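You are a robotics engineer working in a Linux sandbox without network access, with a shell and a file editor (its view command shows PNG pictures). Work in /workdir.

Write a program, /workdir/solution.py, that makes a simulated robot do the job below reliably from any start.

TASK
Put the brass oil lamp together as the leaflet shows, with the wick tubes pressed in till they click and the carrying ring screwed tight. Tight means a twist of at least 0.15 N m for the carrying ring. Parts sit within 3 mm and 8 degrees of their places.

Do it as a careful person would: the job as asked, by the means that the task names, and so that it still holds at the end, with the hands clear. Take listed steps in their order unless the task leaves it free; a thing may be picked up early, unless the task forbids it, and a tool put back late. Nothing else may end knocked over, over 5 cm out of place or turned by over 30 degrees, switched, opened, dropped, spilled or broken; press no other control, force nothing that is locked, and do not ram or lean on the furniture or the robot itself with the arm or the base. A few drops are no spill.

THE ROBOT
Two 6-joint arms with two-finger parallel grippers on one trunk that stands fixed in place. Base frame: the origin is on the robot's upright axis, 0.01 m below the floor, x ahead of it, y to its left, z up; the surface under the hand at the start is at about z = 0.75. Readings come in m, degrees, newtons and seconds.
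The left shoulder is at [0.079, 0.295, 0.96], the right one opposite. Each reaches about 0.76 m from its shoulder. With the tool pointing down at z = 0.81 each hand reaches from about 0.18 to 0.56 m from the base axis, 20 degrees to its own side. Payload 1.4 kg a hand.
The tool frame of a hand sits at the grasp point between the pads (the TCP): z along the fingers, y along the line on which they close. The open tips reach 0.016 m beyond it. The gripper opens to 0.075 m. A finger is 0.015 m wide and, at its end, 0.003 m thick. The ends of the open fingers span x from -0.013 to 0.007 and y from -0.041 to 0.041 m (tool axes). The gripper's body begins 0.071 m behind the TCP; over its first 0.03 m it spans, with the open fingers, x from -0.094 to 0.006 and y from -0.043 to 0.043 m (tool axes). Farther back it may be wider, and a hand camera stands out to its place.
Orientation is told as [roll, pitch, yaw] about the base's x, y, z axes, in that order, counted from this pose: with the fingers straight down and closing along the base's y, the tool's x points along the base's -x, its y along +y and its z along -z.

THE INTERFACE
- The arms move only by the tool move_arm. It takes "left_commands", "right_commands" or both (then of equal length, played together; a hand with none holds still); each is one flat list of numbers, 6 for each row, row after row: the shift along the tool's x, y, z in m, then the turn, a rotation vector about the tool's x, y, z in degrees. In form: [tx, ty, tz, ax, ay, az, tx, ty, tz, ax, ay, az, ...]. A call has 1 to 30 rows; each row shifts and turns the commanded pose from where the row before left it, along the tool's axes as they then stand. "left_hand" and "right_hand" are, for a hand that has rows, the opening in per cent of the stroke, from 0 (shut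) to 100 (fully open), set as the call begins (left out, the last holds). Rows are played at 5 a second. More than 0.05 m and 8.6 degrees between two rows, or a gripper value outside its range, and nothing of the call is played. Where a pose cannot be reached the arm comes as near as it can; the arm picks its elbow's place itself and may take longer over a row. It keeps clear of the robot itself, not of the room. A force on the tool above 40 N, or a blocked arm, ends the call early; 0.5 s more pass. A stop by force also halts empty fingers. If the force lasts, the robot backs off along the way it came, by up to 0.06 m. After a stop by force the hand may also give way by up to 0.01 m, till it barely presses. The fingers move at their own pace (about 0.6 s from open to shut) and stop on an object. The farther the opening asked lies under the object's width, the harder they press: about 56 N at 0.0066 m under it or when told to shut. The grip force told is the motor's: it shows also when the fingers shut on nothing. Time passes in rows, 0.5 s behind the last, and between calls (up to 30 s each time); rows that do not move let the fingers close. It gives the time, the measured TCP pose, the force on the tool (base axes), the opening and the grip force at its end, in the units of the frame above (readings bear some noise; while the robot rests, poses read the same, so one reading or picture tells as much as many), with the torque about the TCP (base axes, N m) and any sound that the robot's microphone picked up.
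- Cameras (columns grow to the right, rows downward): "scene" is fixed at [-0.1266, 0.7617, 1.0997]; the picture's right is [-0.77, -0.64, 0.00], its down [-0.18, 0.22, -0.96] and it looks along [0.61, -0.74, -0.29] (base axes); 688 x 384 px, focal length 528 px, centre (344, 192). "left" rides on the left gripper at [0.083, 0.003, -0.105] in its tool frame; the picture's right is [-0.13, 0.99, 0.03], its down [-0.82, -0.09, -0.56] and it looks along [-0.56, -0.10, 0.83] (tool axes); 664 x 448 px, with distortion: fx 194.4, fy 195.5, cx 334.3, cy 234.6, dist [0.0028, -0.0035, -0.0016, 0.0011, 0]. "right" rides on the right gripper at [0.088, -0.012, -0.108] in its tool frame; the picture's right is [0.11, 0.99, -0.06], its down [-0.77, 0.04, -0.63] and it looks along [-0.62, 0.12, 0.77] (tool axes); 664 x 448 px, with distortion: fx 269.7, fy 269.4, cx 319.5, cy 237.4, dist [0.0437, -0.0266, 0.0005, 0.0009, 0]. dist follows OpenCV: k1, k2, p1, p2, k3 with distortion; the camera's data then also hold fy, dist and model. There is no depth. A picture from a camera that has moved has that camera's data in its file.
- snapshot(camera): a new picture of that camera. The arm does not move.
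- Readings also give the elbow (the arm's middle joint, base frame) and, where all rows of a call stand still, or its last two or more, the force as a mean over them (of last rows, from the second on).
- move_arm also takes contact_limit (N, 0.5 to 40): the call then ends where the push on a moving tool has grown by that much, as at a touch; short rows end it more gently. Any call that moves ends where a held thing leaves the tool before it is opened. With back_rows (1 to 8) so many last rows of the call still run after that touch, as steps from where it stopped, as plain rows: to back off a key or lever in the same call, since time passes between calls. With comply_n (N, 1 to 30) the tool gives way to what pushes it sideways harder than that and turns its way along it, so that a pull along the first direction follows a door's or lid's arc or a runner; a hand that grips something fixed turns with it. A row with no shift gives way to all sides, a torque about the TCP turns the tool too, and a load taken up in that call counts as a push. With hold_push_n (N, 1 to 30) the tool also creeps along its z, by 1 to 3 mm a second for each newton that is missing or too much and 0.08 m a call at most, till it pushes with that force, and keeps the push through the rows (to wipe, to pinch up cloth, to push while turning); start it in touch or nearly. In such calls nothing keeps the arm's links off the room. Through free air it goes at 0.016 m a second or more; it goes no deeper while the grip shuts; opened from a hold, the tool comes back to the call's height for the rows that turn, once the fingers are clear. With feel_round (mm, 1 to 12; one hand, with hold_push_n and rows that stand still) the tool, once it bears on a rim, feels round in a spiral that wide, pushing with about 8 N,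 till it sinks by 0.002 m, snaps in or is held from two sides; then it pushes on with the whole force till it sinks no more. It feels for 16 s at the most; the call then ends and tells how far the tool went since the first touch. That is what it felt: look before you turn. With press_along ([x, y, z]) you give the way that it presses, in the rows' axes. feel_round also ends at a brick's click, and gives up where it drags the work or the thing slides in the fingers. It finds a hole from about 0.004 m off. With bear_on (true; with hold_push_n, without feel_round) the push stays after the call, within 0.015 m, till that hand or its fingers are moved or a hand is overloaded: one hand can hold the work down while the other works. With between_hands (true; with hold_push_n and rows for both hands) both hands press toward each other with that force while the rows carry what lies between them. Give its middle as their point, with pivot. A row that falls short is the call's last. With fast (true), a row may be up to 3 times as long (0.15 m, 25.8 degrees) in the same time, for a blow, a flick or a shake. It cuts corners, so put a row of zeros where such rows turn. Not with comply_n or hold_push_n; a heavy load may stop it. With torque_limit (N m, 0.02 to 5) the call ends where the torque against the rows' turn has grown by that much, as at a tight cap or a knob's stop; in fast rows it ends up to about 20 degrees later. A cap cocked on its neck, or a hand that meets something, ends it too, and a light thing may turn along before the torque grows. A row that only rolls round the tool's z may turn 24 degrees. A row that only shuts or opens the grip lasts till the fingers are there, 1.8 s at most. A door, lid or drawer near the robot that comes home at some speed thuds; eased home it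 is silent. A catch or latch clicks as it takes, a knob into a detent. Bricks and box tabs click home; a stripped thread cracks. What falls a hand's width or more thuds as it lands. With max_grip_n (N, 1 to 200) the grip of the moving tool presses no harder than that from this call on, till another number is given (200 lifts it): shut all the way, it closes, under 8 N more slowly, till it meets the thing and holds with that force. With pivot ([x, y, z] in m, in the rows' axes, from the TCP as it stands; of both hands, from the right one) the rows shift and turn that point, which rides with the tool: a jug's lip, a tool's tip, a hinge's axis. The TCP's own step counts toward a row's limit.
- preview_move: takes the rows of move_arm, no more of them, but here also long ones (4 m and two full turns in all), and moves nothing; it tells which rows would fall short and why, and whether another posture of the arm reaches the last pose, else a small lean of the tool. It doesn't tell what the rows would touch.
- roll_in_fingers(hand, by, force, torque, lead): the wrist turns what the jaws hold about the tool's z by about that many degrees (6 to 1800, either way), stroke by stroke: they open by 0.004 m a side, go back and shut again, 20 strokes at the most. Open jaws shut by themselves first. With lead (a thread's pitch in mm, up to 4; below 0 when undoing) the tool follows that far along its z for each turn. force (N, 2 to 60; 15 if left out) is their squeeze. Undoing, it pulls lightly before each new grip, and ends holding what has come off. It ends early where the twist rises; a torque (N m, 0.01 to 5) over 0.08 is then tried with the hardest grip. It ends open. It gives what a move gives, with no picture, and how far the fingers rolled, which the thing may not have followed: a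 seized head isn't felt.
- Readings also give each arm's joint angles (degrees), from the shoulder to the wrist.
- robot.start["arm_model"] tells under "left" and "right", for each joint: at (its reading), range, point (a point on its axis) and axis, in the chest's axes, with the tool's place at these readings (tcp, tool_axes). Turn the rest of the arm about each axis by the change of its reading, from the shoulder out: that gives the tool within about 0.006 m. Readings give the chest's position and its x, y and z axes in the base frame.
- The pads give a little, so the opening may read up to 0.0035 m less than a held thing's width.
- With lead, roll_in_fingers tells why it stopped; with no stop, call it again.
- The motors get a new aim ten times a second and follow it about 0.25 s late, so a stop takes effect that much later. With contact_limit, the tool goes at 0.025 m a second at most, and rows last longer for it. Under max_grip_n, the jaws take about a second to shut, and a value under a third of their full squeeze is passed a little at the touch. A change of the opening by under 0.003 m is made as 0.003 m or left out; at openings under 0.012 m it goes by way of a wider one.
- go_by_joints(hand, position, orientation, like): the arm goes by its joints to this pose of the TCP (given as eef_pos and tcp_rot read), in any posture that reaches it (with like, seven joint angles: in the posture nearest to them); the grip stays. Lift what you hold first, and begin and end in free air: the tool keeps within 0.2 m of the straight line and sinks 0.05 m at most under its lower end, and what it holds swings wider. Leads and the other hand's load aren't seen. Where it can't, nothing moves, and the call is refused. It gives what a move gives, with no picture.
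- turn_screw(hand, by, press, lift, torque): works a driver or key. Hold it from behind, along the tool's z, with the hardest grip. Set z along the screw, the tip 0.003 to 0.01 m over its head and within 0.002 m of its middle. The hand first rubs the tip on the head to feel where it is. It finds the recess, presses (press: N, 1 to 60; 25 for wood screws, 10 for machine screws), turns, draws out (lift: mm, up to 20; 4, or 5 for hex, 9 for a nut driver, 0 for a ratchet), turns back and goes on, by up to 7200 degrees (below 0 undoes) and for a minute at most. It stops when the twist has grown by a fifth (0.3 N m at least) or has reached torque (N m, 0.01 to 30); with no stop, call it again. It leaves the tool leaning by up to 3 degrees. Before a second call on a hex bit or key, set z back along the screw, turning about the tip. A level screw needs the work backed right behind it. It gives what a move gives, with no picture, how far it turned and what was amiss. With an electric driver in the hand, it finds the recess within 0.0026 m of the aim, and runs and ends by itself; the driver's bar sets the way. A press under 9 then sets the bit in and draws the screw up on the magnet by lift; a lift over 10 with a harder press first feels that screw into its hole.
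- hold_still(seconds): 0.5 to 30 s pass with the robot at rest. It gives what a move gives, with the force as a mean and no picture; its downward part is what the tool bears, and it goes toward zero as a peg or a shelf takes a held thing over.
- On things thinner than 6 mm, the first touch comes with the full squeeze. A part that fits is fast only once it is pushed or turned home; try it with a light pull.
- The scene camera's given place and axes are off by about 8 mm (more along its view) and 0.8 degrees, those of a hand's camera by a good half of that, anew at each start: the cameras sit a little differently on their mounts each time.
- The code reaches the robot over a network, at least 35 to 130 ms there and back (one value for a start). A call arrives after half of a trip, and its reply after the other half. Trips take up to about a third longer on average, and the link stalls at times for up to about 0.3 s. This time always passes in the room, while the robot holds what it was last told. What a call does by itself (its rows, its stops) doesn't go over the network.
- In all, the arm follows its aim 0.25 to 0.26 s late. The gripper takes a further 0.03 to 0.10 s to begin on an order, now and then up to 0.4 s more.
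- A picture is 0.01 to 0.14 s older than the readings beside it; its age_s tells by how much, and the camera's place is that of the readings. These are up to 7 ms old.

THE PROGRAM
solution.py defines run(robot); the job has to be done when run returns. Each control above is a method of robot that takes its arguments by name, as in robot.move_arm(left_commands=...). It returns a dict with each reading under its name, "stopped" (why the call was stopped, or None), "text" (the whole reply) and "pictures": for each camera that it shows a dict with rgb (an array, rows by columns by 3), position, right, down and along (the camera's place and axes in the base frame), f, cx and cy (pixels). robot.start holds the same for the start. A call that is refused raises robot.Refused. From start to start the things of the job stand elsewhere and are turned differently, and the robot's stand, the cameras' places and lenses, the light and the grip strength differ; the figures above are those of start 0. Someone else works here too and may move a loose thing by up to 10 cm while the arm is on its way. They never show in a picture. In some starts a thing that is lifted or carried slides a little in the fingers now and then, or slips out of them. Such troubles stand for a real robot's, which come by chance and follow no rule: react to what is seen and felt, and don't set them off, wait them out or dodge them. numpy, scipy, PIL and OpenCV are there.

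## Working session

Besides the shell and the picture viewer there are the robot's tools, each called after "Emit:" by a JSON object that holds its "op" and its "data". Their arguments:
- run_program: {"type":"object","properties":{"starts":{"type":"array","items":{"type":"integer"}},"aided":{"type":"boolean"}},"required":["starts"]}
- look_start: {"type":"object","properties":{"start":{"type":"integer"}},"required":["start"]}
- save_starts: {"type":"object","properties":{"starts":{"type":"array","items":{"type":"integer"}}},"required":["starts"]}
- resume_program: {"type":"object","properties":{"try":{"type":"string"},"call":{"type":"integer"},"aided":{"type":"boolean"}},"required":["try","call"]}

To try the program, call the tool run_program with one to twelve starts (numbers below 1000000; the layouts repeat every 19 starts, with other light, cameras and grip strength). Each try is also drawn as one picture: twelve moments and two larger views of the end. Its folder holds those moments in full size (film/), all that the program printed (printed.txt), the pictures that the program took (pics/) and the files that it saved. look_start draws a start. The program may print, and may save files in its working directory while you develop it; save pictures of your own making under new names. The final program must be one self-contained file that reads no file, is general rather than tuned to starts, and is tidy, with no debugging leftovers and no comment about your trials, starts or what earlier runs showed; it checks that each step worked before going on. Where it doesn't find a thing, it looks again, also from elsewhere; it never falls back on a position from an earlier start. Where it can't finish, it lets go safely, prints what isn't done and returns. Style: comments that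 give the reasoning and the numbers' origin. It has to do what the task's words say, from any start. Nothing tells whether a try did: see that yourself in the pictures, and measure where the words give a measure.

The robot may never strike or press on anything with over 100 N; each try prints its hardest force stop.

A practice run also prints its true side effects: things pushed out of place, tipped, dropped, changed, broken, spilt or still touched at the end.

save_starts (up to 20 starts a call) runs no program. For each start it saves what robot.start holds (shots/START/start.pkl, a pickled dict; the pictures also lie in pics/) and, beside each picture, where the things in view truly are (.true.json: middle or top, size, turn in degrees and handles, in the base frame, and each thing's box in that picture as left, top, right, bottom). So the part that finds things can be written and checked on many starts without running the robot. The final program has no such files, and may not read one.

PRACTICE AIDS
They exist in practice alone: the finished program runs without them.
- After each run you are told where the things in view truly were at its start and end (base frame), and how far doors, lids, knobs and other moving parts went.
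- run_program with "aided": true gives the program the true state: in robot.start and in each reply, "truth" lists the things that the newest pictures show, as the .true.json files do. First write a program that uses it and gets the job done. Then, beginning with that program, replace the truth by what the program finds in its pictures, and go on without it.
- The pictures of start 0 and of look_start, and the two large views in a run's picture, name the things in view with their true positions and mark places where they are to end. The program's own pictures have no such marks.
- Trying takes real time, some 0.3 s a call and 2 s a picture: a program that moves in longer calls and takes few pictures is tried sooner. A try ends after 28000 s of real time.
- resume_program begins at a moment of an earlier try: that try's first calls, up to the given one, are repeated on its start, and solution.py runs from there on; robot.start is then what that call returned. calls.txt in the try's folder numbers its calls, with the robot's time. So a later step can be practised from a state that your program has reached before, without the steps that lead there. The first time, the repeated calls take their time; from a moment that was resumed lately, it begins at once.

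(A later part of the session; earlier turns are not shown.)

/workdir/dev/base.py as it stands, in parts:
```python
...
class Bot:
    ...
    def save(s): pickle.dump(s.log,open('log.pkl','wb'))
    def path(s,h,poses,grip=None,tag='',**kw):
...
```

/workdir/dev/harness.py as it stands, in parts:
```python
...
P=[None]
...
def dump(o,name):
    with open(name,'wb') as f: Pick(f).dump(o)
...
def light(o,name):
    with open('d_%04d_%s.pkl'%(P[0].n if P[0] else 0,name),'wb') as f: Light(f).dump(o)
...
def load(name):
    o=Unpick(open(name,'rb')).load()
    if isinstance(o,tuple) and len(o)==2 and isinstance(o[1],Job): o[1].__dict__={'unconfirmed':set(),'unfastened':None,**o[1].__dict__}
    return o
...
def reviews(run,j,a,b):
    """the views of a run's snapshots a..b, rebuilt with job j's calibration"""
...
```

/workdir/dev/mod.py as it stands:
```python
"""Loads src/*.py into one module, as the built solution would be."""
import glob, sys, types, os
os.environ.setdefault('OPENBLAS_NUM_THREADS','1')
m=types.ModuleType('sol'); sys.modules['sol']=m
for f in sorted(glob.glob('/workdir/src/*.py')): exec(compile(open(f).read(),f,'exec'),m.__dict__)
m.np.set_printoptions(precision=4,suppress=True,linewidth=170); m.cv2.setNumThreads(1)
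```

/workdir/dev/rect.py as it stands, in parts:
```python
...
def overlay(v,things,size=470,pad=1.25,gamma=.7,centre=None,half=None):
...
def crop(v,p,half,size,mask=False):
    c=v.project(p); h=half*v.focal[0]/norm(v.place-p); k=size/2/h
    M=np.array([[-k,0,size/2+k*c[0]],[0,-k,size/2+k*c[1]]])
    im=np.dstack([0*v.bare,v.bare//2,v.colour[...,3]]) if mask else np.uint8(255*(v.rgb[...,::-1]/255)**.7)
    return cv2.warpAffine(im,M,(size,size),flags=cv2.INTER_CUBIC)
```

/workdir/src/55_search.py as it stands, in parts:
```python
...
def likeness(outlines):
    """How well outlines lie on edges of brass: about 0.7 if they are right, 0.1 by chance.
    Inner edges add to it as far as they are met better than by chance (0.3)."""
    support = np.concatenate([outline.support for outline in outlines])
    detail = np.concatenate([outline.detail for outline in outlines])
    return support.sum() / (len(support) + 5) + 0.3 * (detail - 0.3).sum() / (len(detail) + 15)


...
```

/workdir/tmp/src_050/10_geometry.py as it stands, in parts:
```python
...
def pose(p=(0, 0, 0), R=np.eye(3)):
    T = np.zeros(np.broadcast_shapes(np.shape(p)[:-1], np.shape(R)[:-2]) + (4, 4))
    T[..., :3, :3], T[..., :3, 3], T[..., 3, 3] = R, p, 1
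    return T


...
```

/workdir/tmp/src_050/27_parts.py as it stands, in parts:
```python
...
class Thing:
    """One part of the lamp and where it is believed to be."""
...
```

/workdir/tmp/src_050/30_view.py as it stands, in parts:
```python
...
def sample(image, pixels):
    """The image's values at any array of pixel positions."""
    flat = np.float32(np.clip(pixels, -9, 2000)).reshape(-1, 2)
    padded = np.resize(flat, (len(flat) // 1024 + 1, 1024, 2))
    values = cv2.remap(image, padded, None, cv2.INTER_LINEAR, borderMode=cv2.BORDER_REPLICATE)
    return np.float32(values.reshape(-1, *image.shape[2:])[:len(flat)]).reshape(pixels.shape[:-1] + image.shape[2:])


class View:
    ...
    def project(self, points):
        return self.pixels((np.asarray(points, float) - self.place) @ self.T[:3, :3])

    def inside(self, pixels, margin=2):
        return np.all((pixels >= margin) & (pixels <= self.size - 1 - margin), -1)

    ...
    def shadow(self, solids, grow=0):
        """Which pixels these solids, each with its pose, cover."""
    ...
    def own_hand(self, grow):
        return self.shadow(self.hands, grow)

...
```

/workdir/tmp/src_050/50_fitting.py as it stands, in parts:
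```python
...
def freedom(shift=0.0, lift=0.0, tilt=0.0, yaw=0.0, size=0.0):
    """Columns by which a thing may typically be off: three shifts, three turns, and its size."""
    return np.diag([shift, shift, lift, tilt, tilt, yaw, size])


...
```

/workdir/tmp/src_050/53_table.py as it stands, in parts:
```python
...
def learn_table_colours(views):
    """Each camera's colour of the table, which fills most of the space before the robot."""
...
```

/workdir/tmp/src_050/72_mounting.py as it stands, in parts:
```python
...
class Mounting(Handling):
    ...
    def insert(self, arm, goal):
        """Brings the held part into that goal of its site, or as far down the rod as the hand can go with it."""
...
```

View /workdir/runs/051_start90/film.png

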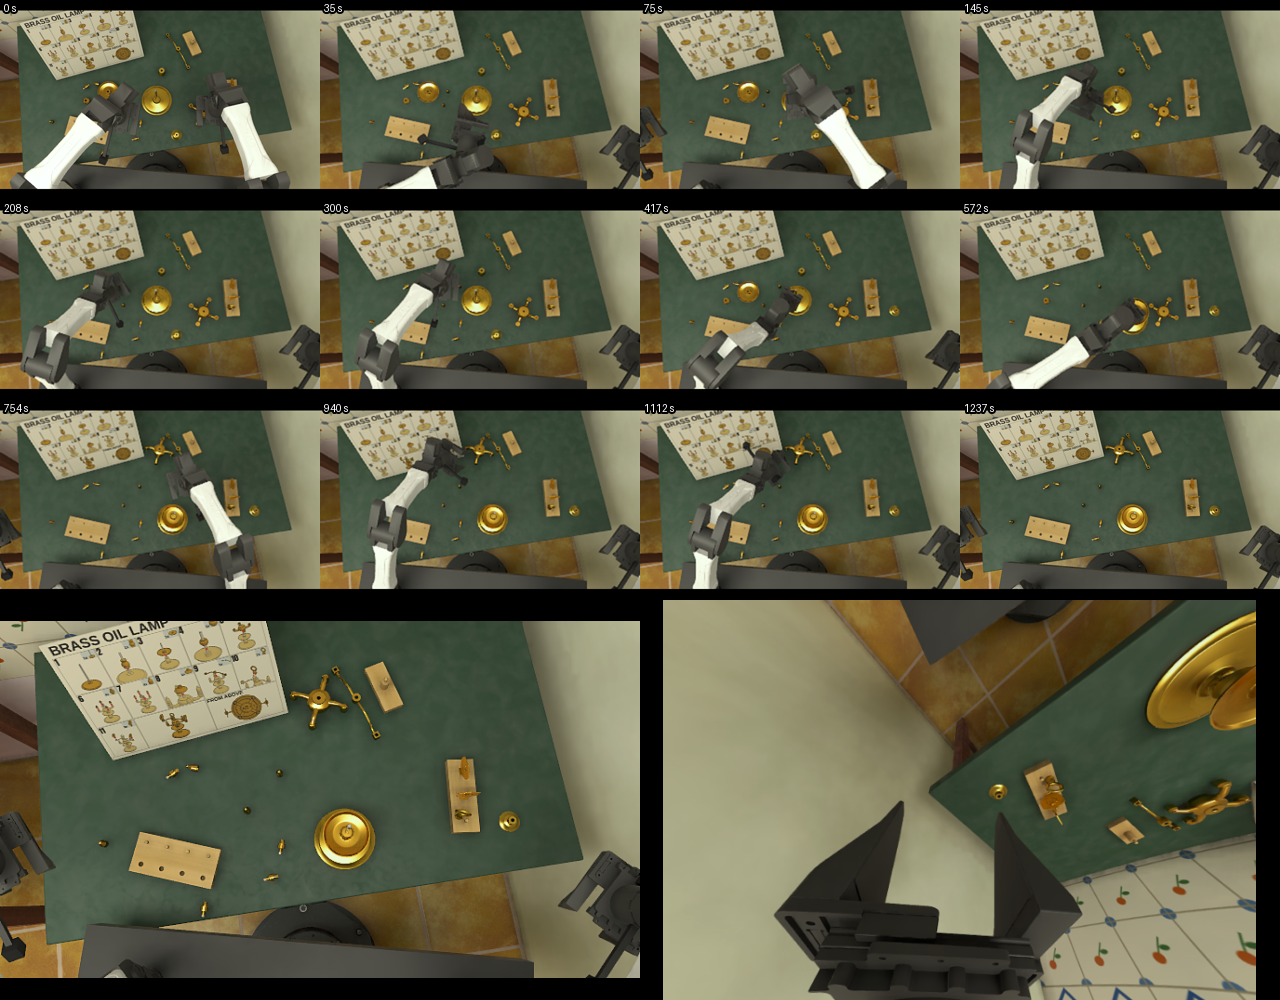

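```bash
cd /workdir; for s in 91 97; do echo "== $s"; grep -v "densest\|guesses\|seated\|checkpoint" runs/051_start$s/log.txt | awk '/STAGED/{f=1} f' | cut -c1-170 | uniq | head -64; done
```

```text
== 91
179 323s STAGED DROP baluster [ 0.359 -0.065  0.848]
180 324s SETBACK staged drop 
184 332s hunt ['baluster'] [ 0.3681 -0.0759]
211 372s found baluster [ 0.32  -0.066  0.761] 0.34 z -1.7
211 372s spot [ 0.38   -0.1     0.7483] 1.3419916919779495 [0.512, 0.377]
217 385s refit baluster [-0.3  0.1 -0.2] [0.34 0.46]
217 385s plan baluster [ 0.32  -0.066  0.761] 99 ('right', 8.93, (0, 0, 43), -99, array([0.331, 0.086, 0.762]), 88)
220 408s refit baluster [ 0.   0.2 -0.1] [0.32 0.46 0.48]
221 410s   arrived [-0.1 -0.1  0.5] [  1.9  -0.3 -39.8]
223 413s   closed 0.0293 [ 0.8 -0.6  1.3  0.4  1.6 -1.6]
224 414s   lifted [ 0. -0. 40.]
237 450s refit ball [-0.  -0.2  0.3] [0.48 0.53]
237 450s plan ball [ 0.762 -0.153  0.757] 0 ('right', 17.03, (0, 0, 16.5), 52, array([ 0.5  , -0.25 ,  0.746]), 0)
240 456s refit ball [-0.2  0.1 -0.1] [0.49 0.52 0.28]
246 464s   arrived [0.6 0.9 2.9] [ -2.7   4.2 -41. ]
251 470s   arrived [ 0.1 -1.   0.8] [ -2.7   4.2 -41. ]
252 473s     move_arm {'stopped': 'stopped in row 3 (right hand): the held thing left the tool; the commanded pose is now the measured one', 'stopped in row 3 (right hand
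252 473s SETBACK the right arm was stopped: stopped in row 3 (right hand): the held thing left the tool; the commanded pose is now the measured one 
257 482s spot [ 0.38   -0.1     0.7483] 0.6419916919779496 [0.512, 0.377]
265 508s refit ball [4.2 8.7 0.5] [0.19 0.5 ]
265 508s plan ball [ 0.766 -0.144  0.757] 0 ('right', 19.8, (0, 0, 16.5), 52, array([ 0.5  , -0.25 ,  0.746]), 0)
268 516s refit ball [ 0.3  0.8 -0.7] [0.59 0.5  0.32]
272 522s   arrived [ 0.   1.2 -1. ] [ -3.7  -0.4 -41.4]
275 526s   closed 0.0 [  0.4   2.   -0.8  -0.4 -15.8 -10.3]
275 526s SETBACK the fingers missed the ball 
279 534s hunt ['ball'] [ 0.766  -0.1431]
309 585s found ball [ 0.781 -0.143  0.756] 0.46 z -0.5
309 585s spot [ 0.38   -0.1     0.7483] 0.6419916919779496 [0.512, 0.377]
316 613s refit ball [ 0.1 -0.3  0.4] [0.49 0.55]
316 613s plan ball [ 0.782 -0.144  0.757] 0 None
316 613s nudge inf [0.8387 0.5446 0.    ] 0.0
316 613s SETBACK there is no way to get hold of the ball 
318 622s hunt ['ball'] [ 0.7815 -0.1435]
347 672s found ball [ 0.781 -0.143  0.757] 0.54 z 0.1
347 672s spot [ 0.38   -0.1     0.7483] 0.6419916919779496 [0.512, 0.377]
354 698s refit ball [ 0.6 -0.3 -0.3] [0.57 0.53]
354 698s plan ball [ 0.781 -0.143  0.757] 0 None
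354 698s nudge inf [0.8239 0.5668 0.    ] 0.0
354 698s SETBACK there is no way to get hold of the ball 
356 707s hunt ['ball'] [ 0.7814 -0.1435]
385 756s found ball [ 0.781 -0.143  0.757] 0.53 z -0.2
385 756s spot [ 0.38   -0.1     0.7483] 0.6419916919779496 [0.512, 0.377]
392 782s refit ball [-0.3 -0.1  0.5] [0.56 0.51]
392 782s plan ball [ 0.78  -0.143  0.757] 0 None
392 782s nudge inf [0.8825 0.4703 0.    ] 0.0
392 782s SETBACK there is no way to get hold of the ball 
394 791s hunt ['ball'] [ 0.7804 -0.1434]
423 840s found ball [ 0.781 -0.143  0.757] 0.55 z 0.1
423 840s spot [ 0.38   -0.1     0.7483] 0.6419916919779496 [0.512, 0.377]
430 866s refit ball [ 0.2 -0.  -0.2] [0.49 0.51]
430 866s plan ball [ 0.781 -0.143  0.757] 0 None
430 866s nudge inf [0.6078 0.7941 0.    ] 0.0
430 866s SETBACK there is no way to get hold of the ball 
432 875s END ['foot', 'baluster', 'dish', 'ball', 'font', 'tube', 'tube', 'tube', 'tube', 'cap', 'cap', 'cap', 'cap', 'lid', 'arm', 'ring', 'shield', 'shield']
== 97
352 610s STAGED DROP dish [ 0.483 -0.055  0.883]
353 612s     move_arm {'heard': 'thud'}
353 612s RETRY staged drop
355 614s SETBACK the dish is not put in 
369 635s hunt ['dish'] [ 0.4879 -0.0539]
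384 657s found dish [0.521 0.035 0.732] 0.55 z -7.9
393 688s refit dish [-0.3 -0.1  0.9] [0.48 0.47]
393 688s plan dish [0.521 0.035 0.732] 2 ('right', 0.82, (0, 0, 15), 50, array([ 0.449, -0.251,  0.799]), 0)
398 705s refit dish [ 0.1 -0.  -0.1] [0.48 0.47 0.19]
399 707s SETBACK the fingers do not get to their place 
415 732s doubted cap [0.4875 0.0417 0.7417]
420 741s doubted cap [0.4875 0.0417 0.7417]
423 746s doubted cap [0.4875 0.0417 0.7417]
423 746s refit cap [ 1.2  1.  -0.8] [0.05 0.07]
423 746s SETBACK the cap is no longer where it was 
437 768s hunt ['cap'] [0.4888 0.0427]
490 854s found cap [0.478 0.066 0.742] 0.53 z -0.9
496 875s refit dish [-2.6 -2.3 -0.4] [0.   0.01]
496 875s SETBACK the dish is no longer where it was 
510 897s hunt ['dish'] [0.5185 0.0328]
527 924s found dish [0.551 0.041 0.731] 0.57 z -8.0
533 944s refit dish [-0.4  0.8  0.7] [0.57 0.49]
533 944s plan dish [0.551 0.041 0.732] 1 ('right', 0.92, (0, 0, 15), 51, array([ 0.449, -0.251,  0.799]), 0)
538 961s refit dish [-0.   0.2  0.8] [0.55 0.5  0.08]
538 961s SETBACK the dish is no longer where it was 
552 984s hunt ['dish'] [0.551  0.0416]
569 1012s found dish [0.551 0.041 0.738] 0.55 z -1.3
575 1034s refit dish [-0.3  0.4  0.9] [0.44 0.64]
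575 1034s plan dish [0.551 0.041 0.739] 176 None
575 1034s nudge -0.11004822018594469 [-0.5214 -0.8533  0.    ] 20.0
580 1076s SETBACK there is no way to get hold of the dish 
594 1098s hunt ['dish'] [0.5509 0.0413]
611 1125s found dish [0.542 0.016 0.731] 0.6 z -8.3
617 1147s refit dish [-0.8  0.2  0.9] [0.44 0.52]
617 1147s plan dish [0.541 0.016 0.732] 2 ('right', 0.87, (0, 0, 15), 50, array([ 0.448, -0.251,  0.799]), 0)
622 1163s refit dish [-0.2 -0.3  0. ] [0.42 0.55 0.18]
623 1165s SETBACK the fingers do not get to their place 
627 1174s END ['dish', 'ball', 'font', 'tube', 'tube', 'tube', 'tube', 'cap', 'cap', 'cap', 'cap', 'lid', 'arm', 'ring', 'shield', 'shield']
```

```bash
cd /workdir; python - <<'E'
from PIL import Image
ims=[Image.open(f'runs/051_start{s}/film.png').crop((0,620,640,980)) for s in (91,97,98)]
o=Image.new('RGB',(1280,720))
for k,i in enumerate(ims): o.paste(i,(640*(k%2),360*(k//2)))
o.save('tmp/ends.png')
E
```

```text
(no output)
```

View /workdir/tmp/ends.png

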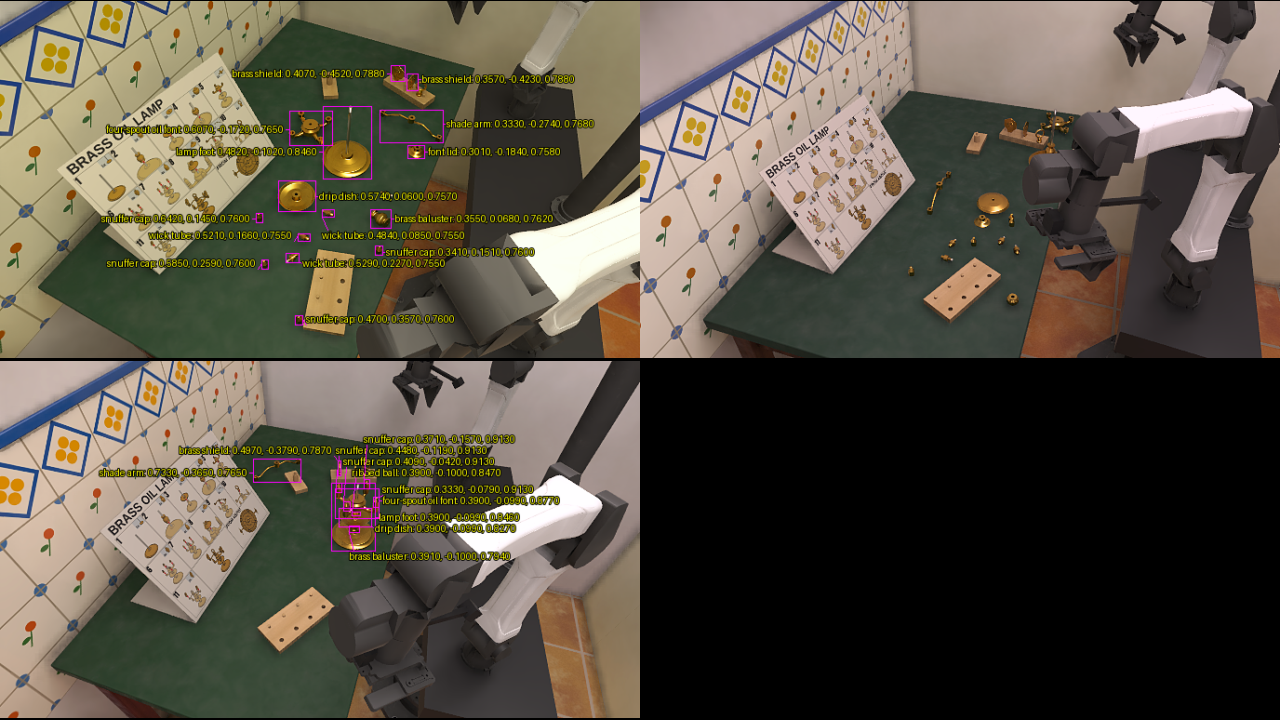

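```bash
cd /workdir; grep -v "densest\|seated\|checkpoint" runs/051_start98/log.txt | cut -c1-200 > tmp/l98.txt; grep -n "lid\|STAGED\|SETBACK" tmp/l98.txt | head -24; echo; awk '/SETBACK there is no way/{f=1} f' runs/051_start98/log.txt | cut -c1-160| head -30
```

```text
82:179 340s hunt ['lid'] [0.3238 0.2037]
88:206 396s found lid [0.336 0.206 0.736] 0.33 z -17.1
104:265 517s STAGED DROP tube [ 0.334 -0.078  0.805]
105:266 518s SETBACK staged drop 
110:306 586s refit lid [-0.1 -0.3 -0.5] [0.35 0.27]
111:306 586s plan lid [0.336 0.206 0.736] 180 ('left', 20.71, (0, 0, 1.5), 168, array([0.393, 0.323, 0.764]), 135)
112:309 602s refit lid [-0.1  0.   0.3] [0.34 0.26 0.34]
117:333 635s SETBACK the fingers do not get to their place 
119:343 656s refit lid [ 0.2 -0.1 -0.4] [0.37 0.26]
120:343 656s plan lid [0.336 0.206 0.736] 180 None
121:343 656s plan lid [0.336 0.206 0.736] 180 None
123:349 703s SETBACK there is no way to get hold of the lid 
124:351 710s hunt ['lid'] [0.3357 0.2057]
134:390 770s hunt ['lid'] [0.3  0.24]
139:405 796s hunt ['lid'] [0.3 0. ]
147:432 844s hunt ['lid'] [0.55 0.24]
152:447 870s hunt ['lid'] [0.3  0.48]
153:462 894s hunt ['lid'] [0.55 0.  ]
174:525 1009s hunt ['lid'] [0.55 0.48]
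176:540 1039s hunt ['lid'] [ 0.3  -0.24]
181:557 1064s hunt ['lid'] [ 0.55 -0.24]
186:572 1092s hunt ['lid'] [ 0.3  -0.48]
195:599 1138s hunt ['lid'] [ 0.55 -0.48]
212:652 1252s   slid [ 17.   9.   3. -12. -22.  65.] [ 4.8 -2.6 -9.3]

349 703s SETBACK there is no way to get hold of the lid 
349 703s checkpoint setback3 rss 476 126 cpu 176 16:27
351 710s hunt ['lid'] [0.3357 0.2057]
366 732s     guesses [0.315 0.181 0.753] l0 0.32 l0~ 0.25 l134 0.11 l134 0.11 l135 0.08 l131~ 0.08 l122~ 0.05 l179 0.05
366 732s     guesses [0.463 0.007 0.776] l134 0.06 l134 0.03 l0 0.01 l135 0.01 l138~ -0.00 l130~ -0.00 l131~ -0.02 l115~ -0.04
366 732s     guesses [0.52  0.089 0.753] l135 0.03 l135 0.03 l137~ 0.01 l94~ -0.00 l135 -0.01 l0 -0.01 l140~ -0.02 l67~ -0.06
366 732s     guesses [0.538 0.069 0.748] l0 0.02 l133~ -0.01 l111~ -0.05 l76~ -0.05 l89~ -0.06 l5~ -0.07
366 732s    densest 0.54
378 752s     guesses [0.314 0.176 0.751] l179 0.31 l0 0.28 l179~ 0.24 l0~ 0.21 l135 0.09 l135 0.09 l134 0.06 l81~ 0.06
378 752s    densest 0.25
390 770s     guesses [0.512 0.075 0.756] l131~ 0.10 l135 0.03 l135 0.02 l145~ 0.01 l179 -0.01 l135 -0.03 l63~ -0.03 l168~ -0.04
390 770s     guesses [0.566 0.054 0.748] l135 0.03 l134 0.02 l13~ 0.01 l0 -0.01 l145~ -0.02 l135~ -0.03 l75~ -0.03 l179 -0.04
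390 770s     guesses [0.522 0.065 0.779] l135 0.02 l129~ 0.02 l134 -0.00 l66~ -0.02 l144~ -0.02 l135 -0.03 l141~ -0.03 l146~ -0.04
390 770s     guesses [0.533 0.122 0.748] l134 0.01 l70~ -0.01 l0 -0.04 l134 -0.05 l74~ -0.05 l105~ -0.05 l129~ -0.05 l78~ -0.08
390 770s    densest 0.18
390 770s hunt ['lid'] [0.3  0.24]
405 796s     guesses [0.31  0.183 0.751] l0 0.31 l0~ 0.24 l135 0.11 l134 0.11 l134 0.09 l179 0.08 l64~ 0.07 l85~ 0.07
405 796s     guesses [0.322 0.085 0.75 ] l134 0.01 l0 -0.04 l86~ -0.06 l89~ -0.08 l15~ -0.09
405 796s     guesses [0.477 0.057 0.784] l134 0.02 l42~ 0.01 l179 0.00 l134 -0.00 l134 -0.00 l151~ -0.01 l119~ -0.02 l132~ -0.03
405 796s     guesses [0.477 0.102 0.756] l158~ 0.02 l0 0.00 l135 -0.00 l167~ -0.04 l131~ -0.05 l9~ -0.05 l68~ -0.07 l86~ -0.08
405 796s    densest 0.16
405 796s hunt ['lid'] [0.3 0. ]
420 821s     guesses [0.314 0.18  0.751] l0 0.25 l179 0.25 l179~ 0.20 l0~ 0.19 l134 0.10 l134 0.08 l134 0.06 l129~ 0.02
420 821s     guesses [0.491 0.078 0.781] l179 0.07 l149~ 0.06 l135 0.04 l135 0.04 l134 0.03 l0 0.03 l160~ 0.02 l175~ 0.01
420 821s     guesses [ 0.412 -0.196  0.766] l135 0.07 l179 0.06 l149~ 0.03 l137~ 0.01 l138~ -0.00 l141~ -0.01 l172~ -0.02 l115~ -0.05
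420 821s     guesses [ 0.456 -0.02   0.781] l134 0.05 l0 0.03 l134 0.02 l142~ 0.01 l169~ -0.00 l90~ -0.01 l134 -0.01 l129~ -0.02
420 821s    densest 0.22
432 844s     guesses [0.308 0.178 0.748] l134 0.08 l135 0.08 l135 0.05 l137~ 0.04 l129~ 0.02 l100~ 0.01 l134~ 0.00 l70~ 0.00
432 844s     guesses [0.31  0.163 0.77 ] l135 0.06 l134 0.02 l134 0.02 l0 0.01 l89~ 0.01 l113~ 0.00 l111~ -0.01 l137~ -0.01
432 844s     guesses [0.32  0.201 0.748] l76~ 0.01 l63~ 0.01 l0 0.01 l101~ -0.01 l61~ -0.01 l3~ -0.03
```

```bash
cd /workdir; cat src/30_view.py | sed -n 1,117p; head -60 runs/051_start98/log.txt | grep -v densest | cut -c1-150 | grep -i "found\| l0\|level"; ls runs/051_start98 | grep -v show | head -20
```

```text
# ---------------------------------------------------------------- pictures

def picture_pose(picture):
    u, _, v = np.linalg.svd(np.array([picture[k] for k in ("right", "down", "along")], float).T)
    return pose(picture["position"], u @ v)


def sample(image, pixels):
    """The image's values at any array of pixel positions."""
    flat = np.float32(np.clip(pixels, -9, 2000)).reshape(-1, 2)
    padded = np.resize(flat, (len(flat) // 1024 + 1, 1024, 2))
    values = cv2.remap(image, padded, None, cv2.INTER_LINEAR, borderMode=cv2.BORDER_REPLICATE)
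    return np.float32(values.reshape(-1, *image.shape[2:])[:len(flat)]).reshape(pixels.shape[:-1] + image.shape[2:])


class View:
    """One picture and the true pose T of its camera (x right, y down, z along)."""

    def __init__(self, picture, arm=None, q=None, slack=None, opening=STROKE):
        self.rgb = np.ascontiguousarray(picture["rgb"], np.uint8)
        self.focal = np.array([picture["f"], picture.get("fy", picture["f"])], float)
        self.centre = np.array([picture["cx"], picture["cy"]]) - 0.5   # told from the pixels' corner
        self.dist = np.array(picture.get("dist", np.zeros(5)), float)
        self.size = np.array(self.rgb.shape[1::-1])
        self.arm, self.q, self.slack, self.opening = arm, q, slack, opening
        self.T = arm.camera_model(q, slack)[0] if arm else picture_pose(picture)
        self.bearings = self.descriptors = self.blur = None
        self.hiders = []   # other pieces of the robot, each with its pose

    @property
    def place(self):
        return self.T[:3, 3]

    @property
    def tool(self):
        return self.T @ inv(self.arm.camera_mount())

    @property
    def hands(self):
        return hand_solids(self.tool, self.opening) + self.hiders

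    def classify(self):
        """Tells brass and bare table (0 to 255) by their hues against the table's own, which
        takes out the camera's cast. Brass, even where it mirrors the table, lacks blue; wood
        does too, but only by 0.55 of what it has in red."""
        smooth = cv2.GaussianBlur(self.rgb, (0, 0), 0.6)
        r, g, b = cv2.split(np.log((smooth + np.float32(4)) / np.float32(self.arm.table_colour + 4)))
        red, yellow = r - g, g - b
        brass = np.clip((yellow - 0.55 * np.maximum(red, 0) - 0.08) / 0.12, 0, 1)
        bare = np.clip(np.minimum(np.minimum(0.15 - red, 0.14 - np.abs(yellow)), 0.12 - 0.2 * g) / 0.06, 0, 1)
        # A white gleam is brass too if brass surrounds it.
        count, gleams = cv2.connectedComponents(np.uint8((g > 0.6) & (brass < 0.9)))
        around = cv2.dilate(np.uint16(gleams), np.ones((3, 3), np.uint8))[gleams == 0]
        share = np.bincount(around, brass[gleams == 0], count) / (np.bincount(around, minlength=count) + 1)
        brass[(share > 0.45)[gleams] & (gleams > 0)] = 1
        self.colour, self.bare = np.dstack([smooth, np.uint8(255 * brass)]), np.uint8(255 * bare)

    def panned(self, pixels):
        view = copy.copy(self)
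        view.centre = self.centre + pixels
        return view

    def pixels(self, local):
        """Pixels of points in the camera's axes. What is behind it lands far outside."""
        n = local[..., :2] / np.maximum(local[..., 2:], 1e-4)
        k1, k2, p1, p2, _ = self.dist
        inner = n / np.maximum(1, norm(n, axis=-1, keepdims=True) / self.corner())
        x, y = inner[..., 0], inner[..., 1]
        r2 = x * x + y * y
        skew = np.stack([2 * p1 * x * y + p2 * (r2 + 2 * x * x), p1 * (r2 + 2 * y * y) + 2 * p2 * x * y], -1)
        return (n * (1 + k1 * r2 + k2 * r2 * r2)[..., None] + skew) * self.focal + self.centre

    def corner(self):
        """The distortion's formula holds out to the picture's corners only."""
        return 0.55 * np.hypot(*self.size) / self.focal[0]

    def project(self, points):
        return self.pixels((np.asarray(points, float) - self.place) @ self.T[:3, :3])

    def inside(self, pixels, margin=2):
        return np.all((pixels >= margin) & (pixels <= self.size - 1 - margin), -1)

    def local_rays(self, pixels):
        local = np.ones(np.shape(pixels)[:-1] + (3,))
        local[..., :2] = (pixels - self.centre) / self.focal
        for _ in range(8):
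            local[..., :2] += (pixels - self.pixels(local)) / self.focal
        return unit(local)

    def rays(self, pixels):
        return self.local_rays(pixels) @ self.T[:3, :3].T

    def at_height(self, pixels, z):
        rays = self.rays(pixels)
        return self.place + rays * (z - self.place[2]) / np.minimum(rays[..., 2:], -1e-3)

    def shadow(self, solids, grow=0):
        """Which pixels these solids, each with its pose, cover."""
        mask = np.zeros(self.rgb.shape[:2], np.uint8)
        for solid, T in solids:
            for lump in solid.lumps:
                local = apply(inv(self.T) @ T, lump)
                if local[:, 2].min() > 0.005:
                    cv2.fillConvexPoly(mask, cv2.convexHull(np.int32(16 * self.pixels(local))), 1, shift=4)
        return cv2.dilate(mask, np.ones((2 * grow + 1,) * 2, np.uint8)) > 0

    def own_hand(self, grow):
        return self.shadow(self.hands, grow)

    def find_features(self):
        sift = cv2.SIFT_create(900, contrastThreshold=0.015, enable_precise_upscale=True)
        points, found = sift.detectAndCompute(self.rgb, np.uint8(~self.own_hand(8)))
        found = np.zeros((0, 128), np.float32) if found is None else found
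        self.descriptors = np.sqrt(found / np.maximum(found.sum(1, keepdims=True), 1))
        self.bearings = self.local_rays(np.reshape([p.pt for p in points], (-1, 2)))
        # A feature is placed to a quarter of a pixel plus a twentieth of its size.
        self.blur = np.array([0.25 + 0.05 * p.size for p in points]) / self.focal[0]
68 110s found foot [ 0.537 -0.063  0.845] 0.6 z -2.2
68 110s found dish [0.562 0.097 0.755] 0.78 z -0.3
68 110s found font [ 0.399 -0.252  0.761] 0.54 z -2.4
68 110s found arm [ 0.729 -0.364  0.762] 0.38 z -4.5
68 110s found shield [ 0.495 -0.377  0.784] 0.55 z 4.1
68 110s found shield [ 0.438 -0.393  0.785] 0.45 z 5.0
68 110s found baluster [0.582 0.255 0.766] 0.71 z -1.7
68 110s     guesses [ 0.572 -0.185  0.753] l0 0.08
68 110s     guesses [0.487 0.153 0.75 ] l0 0.06
68 110s     guesses [0.422 0.09  0.75 ] l0 -0.01
68 110s     guesses [ 0.402 -0.41   0.76 ] l0 0.06
68 110s found ring [ 0.4   -0.41   0.788] 0.55 z 16.5
68 110s level [-0.2411  0.2597] [-0.7 -1.2  0.1  0.3  0.9]
77 144s     guesses [0.42  0.091 0.748] l0 -0.02
77 144s found cap [0.42  0.091 0.757] 0.45 z 0.6
86 160s     guesses [0.49  0.153 0.748] l0 0.00
86 160s     guesses [0.53  0.126 0.748] l0 -0.03
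86 160s found cap [0.489 0.152 0.755] 0.35 z -1.4
97 182s     guesses [ 0.575 -0.184  0.756] l0 0.05
97 182s     guesses [ 0.54  -0.129  0.753] l0 -0.04
97 182s found ball [ 0.574 -0.184  0.753] 0.49 z -0.8
108 204s     guesses [0.335 0.208 0.751] l0 0.27
119 226s     guesses [ 0.315 -0.084  0.748] l0 0.01
119 226s found tube [ 0.318 -0.087  0.751] 0.63 z 0.3
calls.txt
ck_01.pkl
ck_02.pkl
ck_03.pkl
ck_04.pkl
ck_05.pkl
ck_06.pkl
ck_07.pkl
ck_08.pkl
ck_09.pkl
ck_10.pkl
ck_11.pkl
ck_12.pkl
ck_13.pkl
ck_cal.pkl
ck_setback1.pkl
ck_setback10.pkl
ck_setback11.pkl
ck_setback12.pkl
ck_setback13.pkl
```

```bash
cd /workdir; ls runs/051_start98 | grep "^d_" | head -12; cat dev/harness.py | sed -n 1,200p | grep -n "def " ; grep -n "def " dev/rect.py; grep -n -A14 "def lload" dev/*.py | head -30; cat src/50_fitting.py
```

```text
d_0068_survey.pkl
d_0969_m_baluster.pkl
d_0972_m_baluster.pkl
d_0978_m_baluster.pkl
d_0981_m_baluster.pkl
d_1557_m_dish.pkl
d_1560_m_dish.pkl
d_1566_m_dish.pkl
d_1569_m_dish.pkl
d_1575_m_dish.pkl
d_1578_m_dish.pkl
d_1586_m_dish.pkl
5:    def __init__(s,robot,n=0): s._r=robot; s.n=n; s.start=robot.start; s.Refused=robot.Refused; s.last=robot.start; s.truth=robot.start.get('truth'); s.f=open('replies.pkl','ab')
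6:    def __getattr__(s,name):
8:        def g(**k):
18:def log(*a):
22:def begin(robot):
25:    def persistent_id(s,o): return 'robot' if isinstance(o,Proxy) else None
27:    def persistent_load(s,i): return P[0]
28:def dump(o,name):
30:def _view(d):
32:def _set(v,d): v.__dict__.update(d)
34:    def reducer_override(s,o):
38:def light(o,name):
41:def lload(name):
46:def load(name):
52:def resume(robot,path):
54:def replies(p):
60:def cal(s):
63:def stock(s):
65:def job(robot,path):
68:def guarded(f):
69:    def run(robot):
77:def gate(n=4):
87:def reviews(run,j,a,b):
100:                def snapshot(s,camera): return {'pictures':{c:pic}}
2:def rect(v,O,U,W,ur,wr,res=0.2,step=10,gamma=1.,lines=True,polys=()):
19:def side(v,p,ur,wr,res,**k):
21:def overlay(v,things,size=470,pad=1.25,gamma=.7,centre=None,half=None):
31:def draw(v,things,k=1.4,mask=False):
36:def show(views,things,size=300,**k):
40:def crop(v,p,half,size,mask=False):
dev/e3.py:24:def lload(name):
dev/e3.py-25-    o=load(name); views=o[0] if isinstance(o,tuple) else o
dev/e3.py-26-    for v in views:
dev/e3.py-27-        if hasattr(v.arm,'table_colour'): v.classify()
dev/e3.py-28-    return o
dev/e3.py-29-''')
--
dev/harness.py:41:def lload(name):
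dev/harness.py-42-    o=load(name); views=o[0] if isinstance(o,tuple) else o
dev/harness.py-43-    for v in views:
dev/harness.py-44-        if hasattr(v.arm,'table_colour'): v.classify()
dev/harness.py-45-    return o
dev/harness.py-46-def load(name):
dev/harness.py-47-    o=Unpick(open(name,'rb')).load()
dev/harness.py-48-    if isinstance(o,tuple) and len(o)==2 and isinstance(o[1],Job): o[1].__dict__={'unconfirmed':set(),'unfastened':None,**o[1].__dict__}
dev/harness.py-49-    return o
dev/harness.py-51-sol.checkpoint=checkpoint
dev/harness.py-52-def resume(robot,path):
dev/harness.py-53-    begin(robot); n,o=load('/workdir/runs/'+path); P[0].n=n; return o
dev/harness.py-54-def replies(p):
dev/harness.py-55-    R=[];f=open(p,'rb')
# ---------------------------------------------------------------- fitting
# A thing's pose is the one at which its shape's edges fall on edges in the pictures.

class Outline:
    """The edges of a thing that a view should show, and the picture's edges near them."""

    STEP = 0.5   # pixels between the samples across an edge
    TONES = np.array([[1 / 3, 1 / 3, 1 / 3], [1, 0, -1], [1, -1, 0]])   # hue counts more than gleam

    def __init__(self, view, thing, solids, reach, focus=None):
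        shape, T = thing.shape, thing.T
        eye = apply(inv(T), view.place)
        distance = norm(view.place - (thing.middle if focus is None else focus))
        edges = shape.edges(eye, max(2 * distance / view.focal[0], shape.radius / 40 * (focus is None)))
        near = slice(None) if focus is None else norm(apply(T, edges[0]) - focus, axis=1) < 0.06
        points, along, outward, rim = (values[near] for values in edges)
        probes = points + 0.1 * MM * outward
        hit = shape.first_hit(eye, probes)
        seen = (hit > 1 - 0.5 * MM / distance) & view.inside(view.project(apply(T, points)), 4)
        for solid, U in solids + view.hands:
            if U is not T and seen.any():
                local = inv(U) @ T
                seen[seen] = solid.first_hit(apply(local, eye), apply(local, probes[seen])) > 1 - 1.5 * MM / distance
        self.view, self.points, self.outer = view, apply(T, points[seen]), (np.isinf(hit) & rim)[seen]
        self.pixels = view.project(self.points)
        slope = np.stack([view.project(self.points + 1e-5 * axis) - self.pixels for axis in np.eye(3)], -1) / 1e-5
        tangent = np.einsum("nia,na->ni", slope, along[seen] @ T[:3, :3].T)
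        self.normal = unit(tangent[:, ::-1] * (1, -1))
        across = cross(along[seen], points[seen] - eye)
        across *= np.sign((across * outward[seen]).sum(1))[:, None]
        self.by_shift = np.einsum("ni,nia->na", self.normal, slope)
        flip = np.where((self.by_shift * (across @ T[:3, :3].T)).sum(1) < 0, -1, 1)[:, None]
        self.normal, self.by_shift = self.normal * flip, self.by_shift * flip
        self.find_edges(reach)

    def find_edges(self, reach):
        """Each peak of the change in colour is a candidate: the likelier, the stronger it is
        and, on the outer outline, the more it looks like the end of brass."""
        steps = np.arange(-np.ceil(reach) - 3, np.ceil(reach) + 3.1, self.STEP)
        spots = self.pixels[:, None] + self.normal[:, None] * steps[:, None]
        aside = self.normal[:, None, ::-1] * (0.7, -0.7)
        colour = (sample(self.view.colour, spots + aside) + sample(self.view.colour, spots - aside)) / 2
        tones, brass = colour[..., :3] @ self.TONES.T, colour[..., 3] / 255
        change = norm(tones[:, 4:-2] - tones[:, 2:-4], axis=2)
        before, here, after = change[:, :-2], change[:, 1:-1], change[:, 2:]
        peak = (here > before) & (here >= after)
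        drop = np.clip(brass[:, :-8] - brass[:, 8:], 0, 1)
        strength = peak * here ** 2 / (here ** 2 + 9 ** 2)
        merit = strength * np.where(self.outer[:, None], 0.25 + 0.75 * drop, 0.3)
        offsets = steps[4:-4] + self.STEP * peak * (before - after) / (2 * (before + after - 2 * here) - 1e-9)
        best = np.argsort(-merit, 1)[:, :6]
        self.offsets, self.merit = np.take_along_axis(offsets, best, 1), np.take_along_axis(merit, best, 1)
        # Shapes are true to about 0.3 mm.
        width = np.hypot(0.7, 0.3 * MM * norm(self.by_shift, axis=1, keepdims=True))
        near = np.exp(-0.5 * (offsets / width) ** 2)
        support, contrast = (merit * near).max(1), (strength * near).max(1)
        self.support, self.contrast, self.detail = support[self.outer], contrast[self.outer], contrast[~self.outer]


def freedom(shift=0.0, lift=0.0, tilt=0.0, yaw=0.0, size=0.0):
    """Columns by which a thing may typically be off: three shifts, three turns, and its size."""
    return np.diag([shift, shift, lift, tilt, tilt, yaw, size])


def fit(views, groups, others=(), start=0.004, focus=None):
    """Moves groups of things to where the views show them.

    A group is a list of things that move as one, and its freedom. start is how far off edges
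    may be at first.
    Each view may itself be a little off, which cancels between things that it shows together.
    Returns for each group its outlines, and the covariance of its middle's step."""
    solids = lambda: [(t.body, t.T) for t in dict.fromkeys([*others, *(t for things, _ in groups for t in things)])]
    first = np.cumsum([2 * len(views)] + [play.shape[1] for _, play in groups])
    state, middles = np.zeros(first[-1]), [things[0].middle if focus is None else focus for things, _ in groups]
    ranges = np.array([norm(view.place - middles[0]) for view in views])
    zoom = np.array([view.focal[0] for view in views]) / ranges
    wobble = zoom * np.hypot(0.5 * MM, 0.002 * ranges)
    for share in (1, 0.5, 0.2, 0):
        outlines, rows = [[] for _ in groups], []
        for (g, (things, play)), (v, view) in itertools.product(enumerate(groups), enumerate(views)):
            slack = 0.6 * max(1, start * zoom[v] / 0.6) ** share
            view = view.panned(state[2 * v:2 * v + 2] * wobble[v])
            for thing in things:
                outline = Outline(view, thing, solids(), 2 * slack, focus)
                A = np.zeros((len(outline.points), len(state)))
                A[:, 2 * v:2 * v + 2] = outline.normal * wobble[v]
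                lever, pull = outline.points - middles[g], outline.by_shift
                A[:, first[g]:first[g + 1]] = np.c_[pull, cross(lever, pull), (lever * pull).sum(1)] @ play
                outlines[g].append(outline)
                rows.append((A, outline.offsets, outline.merit, np.full((len(A), 1), slack)))
        A, offsets, merit, slack = (np.vstack(column) for column in zip(*rows))
        change = np.zeros(len(state))
        for tighter in (1, 0.85, 0.7, 0.6, 0.5, 0.5):
            width = np.maximum(0.6, slack * tighter)
            miss = offsets - (A @ change)[:, None]
            weight = merit * np.exp(-0.5 * (miss / width) ** 2)
            # Neighbouring samples share their faults, so each counts for a quarter.
            weight /= (0.15 + weight.sum(1, keepdims=True)) * 4 * width ** 2
            hessian = A.T * weight.sum(1) @ A + np.eye(len(state))
            change += np.linalg.solve(hessian, A.T @ (weight * miss).sum(1) - state - change)
        state += change
        for g, (things, play) in enumerate(groups):
            step = play @ change[first[g]:first[g + 1]]
            for thing in things:
                T = turned(thing.T, step[3:6], middles[g])
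                thing.T = shifted(T, step[:3] + step[6] * (T[:3, 3] - middles[g]))
                thing.scale = round(thing.scale + step[6], 3)
            middles[g] = middles[g] + step[:3]
    doubt = np.linalg.inv(hessian)
    return [(found, play @ doubt[a:b, a:b] @ play.T)
            for found, (_, play), a, b in zip(outlines, groups, first, first[1:])]
```

```bash
cd /workdir; sed -n 87,112p dev/harness.py; sed -n 21,48p dev/rect.py; cat > dev/t_lid.py <<'E'
import sys; sys.path.insert(0,'/workdir/dev')
from rect import *
P[0]=None
n,j=load('/workdir/runs/051_start98/ck_stock.pkl')
vs=reviews('051_start98',j,98,108)+reviews('051_start98',j,180,206)
print(len(vs), j.scale, j.table.z)
light((vs,),'/workdir/tmp/lid98.pkl')
p=np.array([.335,.207,.753])
rows=[np.hstack([crop(v,p,.04,200,m) for v in vs[:8]]) for m in (False,True)]
cv2.imwrite('/workdir/tmp/o.png',np.vstack(rows)[...,::-1])
E
cd dev; python t_lid.py
```

```text
def reviews(run,j,a,b):
    """the views of a run's snapshots a..b, rebuilt with job j's calibration"""
    out=[]; files=iter(sorted(glob.glob(f'/workdir/runs/{run}/pics/*.png'),key=lambda f:int(os.path.basename(f).split('_')[0]))[3:])
    for n,name,k,r in replies(f'/workdir/runs/{run}/replies.pkl'):
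        if n>b: break
        if name=='snapshot': f=next(files)
        if 'left_eef_pos' in r and n>a-8:
            for arm in j.arms:
                q=arm.q; arm.read(r); arm.slack=np.where(abs(arm.q-q)>.01,np.sign(arm.q-q),arm.slack)
        if n>=a and name=='snapshot':
            c=k['camera']; assert c in f
            pic=dict(json.load(open(f[:-3]+'json')),rgb=cv2.imread(f)[...,::-1])
            class R:
                def snapshot(s,camera): return {'pictures':{c:pic}}
            j.rig.robot=R(); out.append(j.rig.look(j.arms[c=='right'])); out[-1].n=n
    return out
def overlay(v,things,size=470,pad=1.25,gamma=.7,centre=None,half=None):
    c=v.project(things[0].middle if centre is None else centre); px=v.project(apply(things[0].T,things[0].shape.corners))
    if centre is None: c=(px.min(0)+px.max(0))/2
    h=half*v.focal[0]/norm(v.place-centre) if half else max(12,min(330,np.ptp(px,axis=0).max()/2*pad)); k=size/2/h
    M=np.array([[-k,0,size/2+k*c[0]],[0,-k,size/2+k*c[1]]])
    im=cv2.warpAffine(v.rgb[...,::-1],M,(size,size),flags=cv2.INTER_CUBIC); im=np.uint8(255*(im/255.)**gamma)
    for t in things:
        o=Outline(v,t,[(x.body,x.T) for x in things],1,centre)
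        for p,out in zip(o.pixels@M[:,:2].T+M[:,2],o.outer): cv2.circle(im,tuple(np.int32(p*16)),10,(255,0,255) if out else (255,255,0),-1,cv2.LINE_AA,4)
    return im
def draw(v,things,k=1.4,mask=False):
    im=cv2.resize(v.rgb[...,::-1] if not mask else np.dstack([v.colour[...,0]//2,v.bare//3,v.colour[...,3]]),None,fx=k,fy=k,interpolation=cv2.INTER_CUBIC)
    for t in things:
        for p in Outline(v,t,[(x.shape,x.T) for x in things],1).pixels: cv2.circle(im,tuple(np.int32(((p+.5)*k-.5)*16)),8,(255,255,0),-1,cv2.LINE_AA,4)
    return im[::-1,::-1]
def show(views,things,size=300,**k):
    pad=max(1.3,.028/things[0].shape.radius)
    sheet([overlay(v,things,size,pad,**k) for v in views],len(views),'show_%04d_%s.png'%(P[0].n if P[0] else 0,things[0].kind))
sol.show=show
def crop(v,p,half,size,mask=False):
    c=v.project(p); h=half*v.focal[0]/norm(v.place-p); k=size/2/h
    M=np.array([[-k,0,size/2+k*c[0]],[0,-k,size/2+k*c[1]]])
    im=np.dstack([0*v.bare,v.bare//2,v.colour[...,3]]) if mask else np.uint8(255*(v.rgb[...,::-1]/255)**.7)
    return cv2.warpAffine(im,M,(size,size),flags=cv2.INTER_CUBIC)
12 0.988 0.7426274803667658Traceback (most recent call last):
  File "/workdir/dev/t_lid.py", line 7, in <module>
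    light((vs,),'/workdir/tmp/lid98.pkl')
    ~~~~~^^^^^^^^^^^^^^^^^^^^^^^^^^^^^^^^
  File "/workdir/dev/harness.py", line 39, in light
    with open('d_%04d_%s.pkl'%(P[0].n if P[0] else 0,name),'wb') as f: Light(f).dump(o)
         ~~~~^^^^^^^^^^^^^^^^^^^^^^^^^^^^^^^^^^^^^^^^^^^^^^^^^^^
FileNotFoundError: [Errno 2] No such file or directory: 'd_0000_/workdir/tmp/lid98.pkl.pkl'
```

```bash
cd /workdir; cat > dev/t_lid.py <<'E'
import sys; sys.path.insert(0,'/workdir/dev')
from rect import *
P[0]=None
n,j=load('/workdir/runs/051_start98/ck_stock.pkl')
vs=reviews('051_start98',j,98,108)+reviews('051_start98',j,180,206)
dump((j,vs),'/workdir/tmp/lid98.pkl')
lid=Thing('lid',pose((.335,.207,j.table.z)),j.scale)
o=fit(vs,[([lid],freedom(.003,.003,.01))],j.parts,.005)[0][0]
print(lid.middle,np.round([likeness([x]) for x in o],2),[v.arm.name[0] for v in vs],[a.table_colour for a in j.arms])
p=lid.middle; vs=vs[:4]+vs[-3:]
rows=[np.hstack([crop(v,p,.035,220,m) for v in vs]) for m in (False,True)]+[np.hstack([overlay(v,[lid],220,centre=p,half=.035) for v in vs])]
cv2.imwrite('/workdir/tmp/o.png',np.vstack(rows))
E
cd dev; python t_lid.py
```

```text
Traceback (most recent call last):
  File "/workdir/dev/t_lid.py", line 6, in <module>
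    dump((j,vs),'/workdir/tmp/lid98.pkl')
    ~~~~^^^^^^^^^^^^^^^^^^^^^^^^^^^^^^^^^
  File "/workdir/dev/harness.py", line 29, in dump
    with open(name,'wb') as f: Pick(f).dump(o)
                               ~~~~~~~~~~~~^^^
AttributeError: Can't get local object 'reviews.<locals>.R'
```

View /workdir/tmp/o.png

```text
The path /workdir/tmp/o.png does not exist. Please provide a valid path.
```

```bash
cd /workdir/dev; sed -i "s/^dump((j,vs)/j.rig.robot=None; dump((vs,j)/" t_lid.py; python t_lid.py
```

```text
[0.3356 0.2059 0.7536] [0.24 0.28 0.24 0.29 0.24 0.31 0.35 0.23 0.22 0.32 0.3  0.31] ['l', 'l', 'l', 'l', 'l', 'l', 'l', 'l', 'l', 'l', 'l', 'l'] [array([53., 66., 42.], dtype=float32), array([59., 71., 47.], dtype=float32)]
```

View /workdir/tmp/o.png

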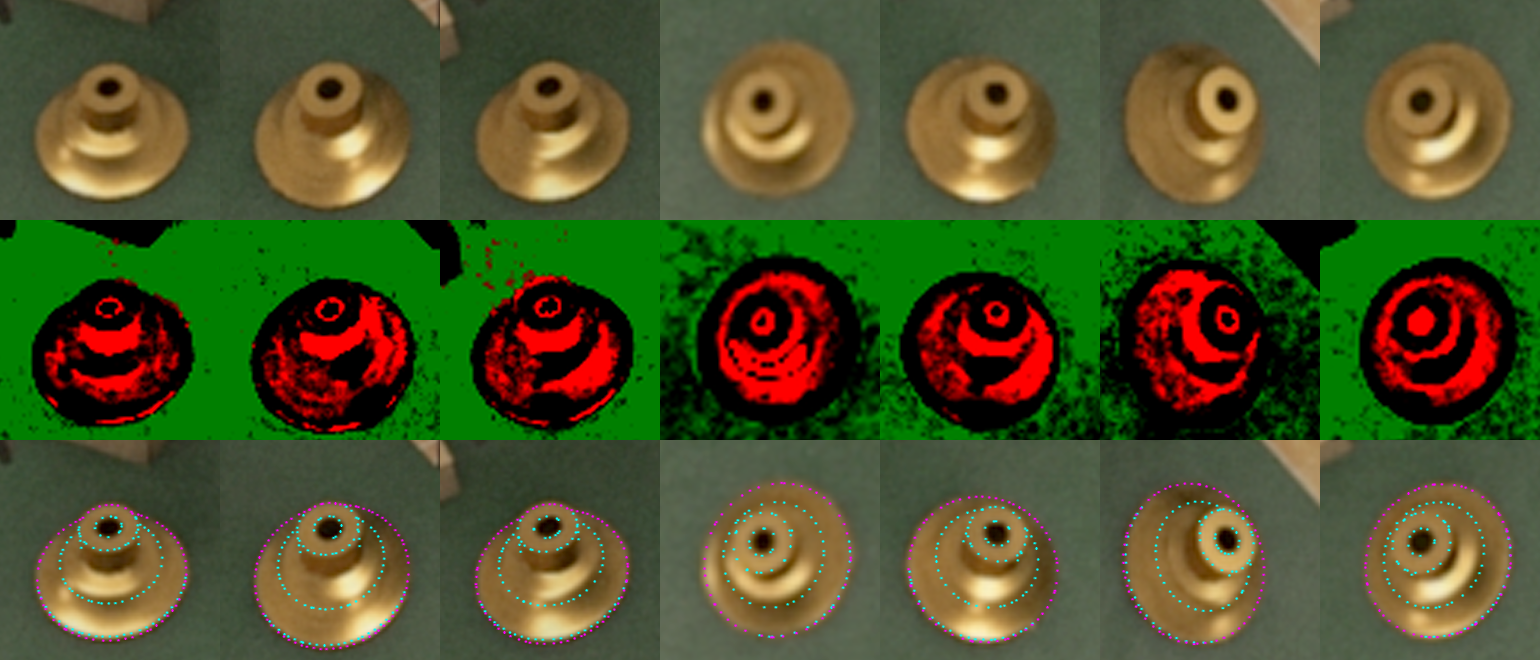

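```bash
cd /workdir/dev; cat > t_col.py <<'E'
import sys; sys.path.insert(0,'/workdir/dev')
from rect import *
import glob,pickle
P[0]=None
seen=set(); out={}
for f in sorted(glob.glob('/workdir/runs/*/d_*_survey.pkl'))[::-1]:
    run=f.split('/')[-2]; s=int(run.split('start')[1])
    if s in seen or not os.path.exists(f'/workdir/runs/{run}/ck_stock.pkl'): continue
    seen.add(s)
    if s%2!=int(sys.argv[1]): continue
    try: n,j=load(f'/workdir/runs/{run}/ck_stock.pkl'); vs=load(f)
    except Exception as e: print(run,e); continue
    learn_table_colours(vs)
    t=j.table; wide=ndimage.distance_transform_edt((t.heights>0)&(t.heights<.03)&(t.margin>.01))>=5
    wood=np.c_[t.spots[wide.ravel()],np.full(wide.sum(),t.z+.015)]
    for name in('left','right'):
        B,W,T,K=[],[],[],[]
        for v in vs:
            if v.arm.name!=name: continue
            sm=cv2.GaussianBlur(v.rgb,(0,0),.6); hand=v.own_hand(4)
            for p in j.parts:
                m=ndimage.binary_erosion(v.shadow([(p.shape,p.T)]),iterations=2)&~hand
                B.append(sm[m]); K+= [p.kind]*m.sum()
            px=v.project(wood); px=px[v.inside(px)]
            if len(px):
                px=px[sample(np.uint8(hand|v.shadow([(p.shape,p.T) for p in j.parts],2)),px)==0]
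                if len(px): W.append(sample(sm,px))
            tc=v.arm.table_colour
        out[s,name]=dict(B=np.vstack(B),K=np.array(K),W=np.uint8(np.vstack(W)) if W else np.zeros((0,3)),tc=tc,run=run)
pickle.dump(out,open(f'/workdir/tmp/col{sys.argv[1]}.pkl','wb')); print(len(out))
E
(python t_col.py 0 &  python t_col.py 1; wait) 2>&1 | tail
```

```text
52
62
```

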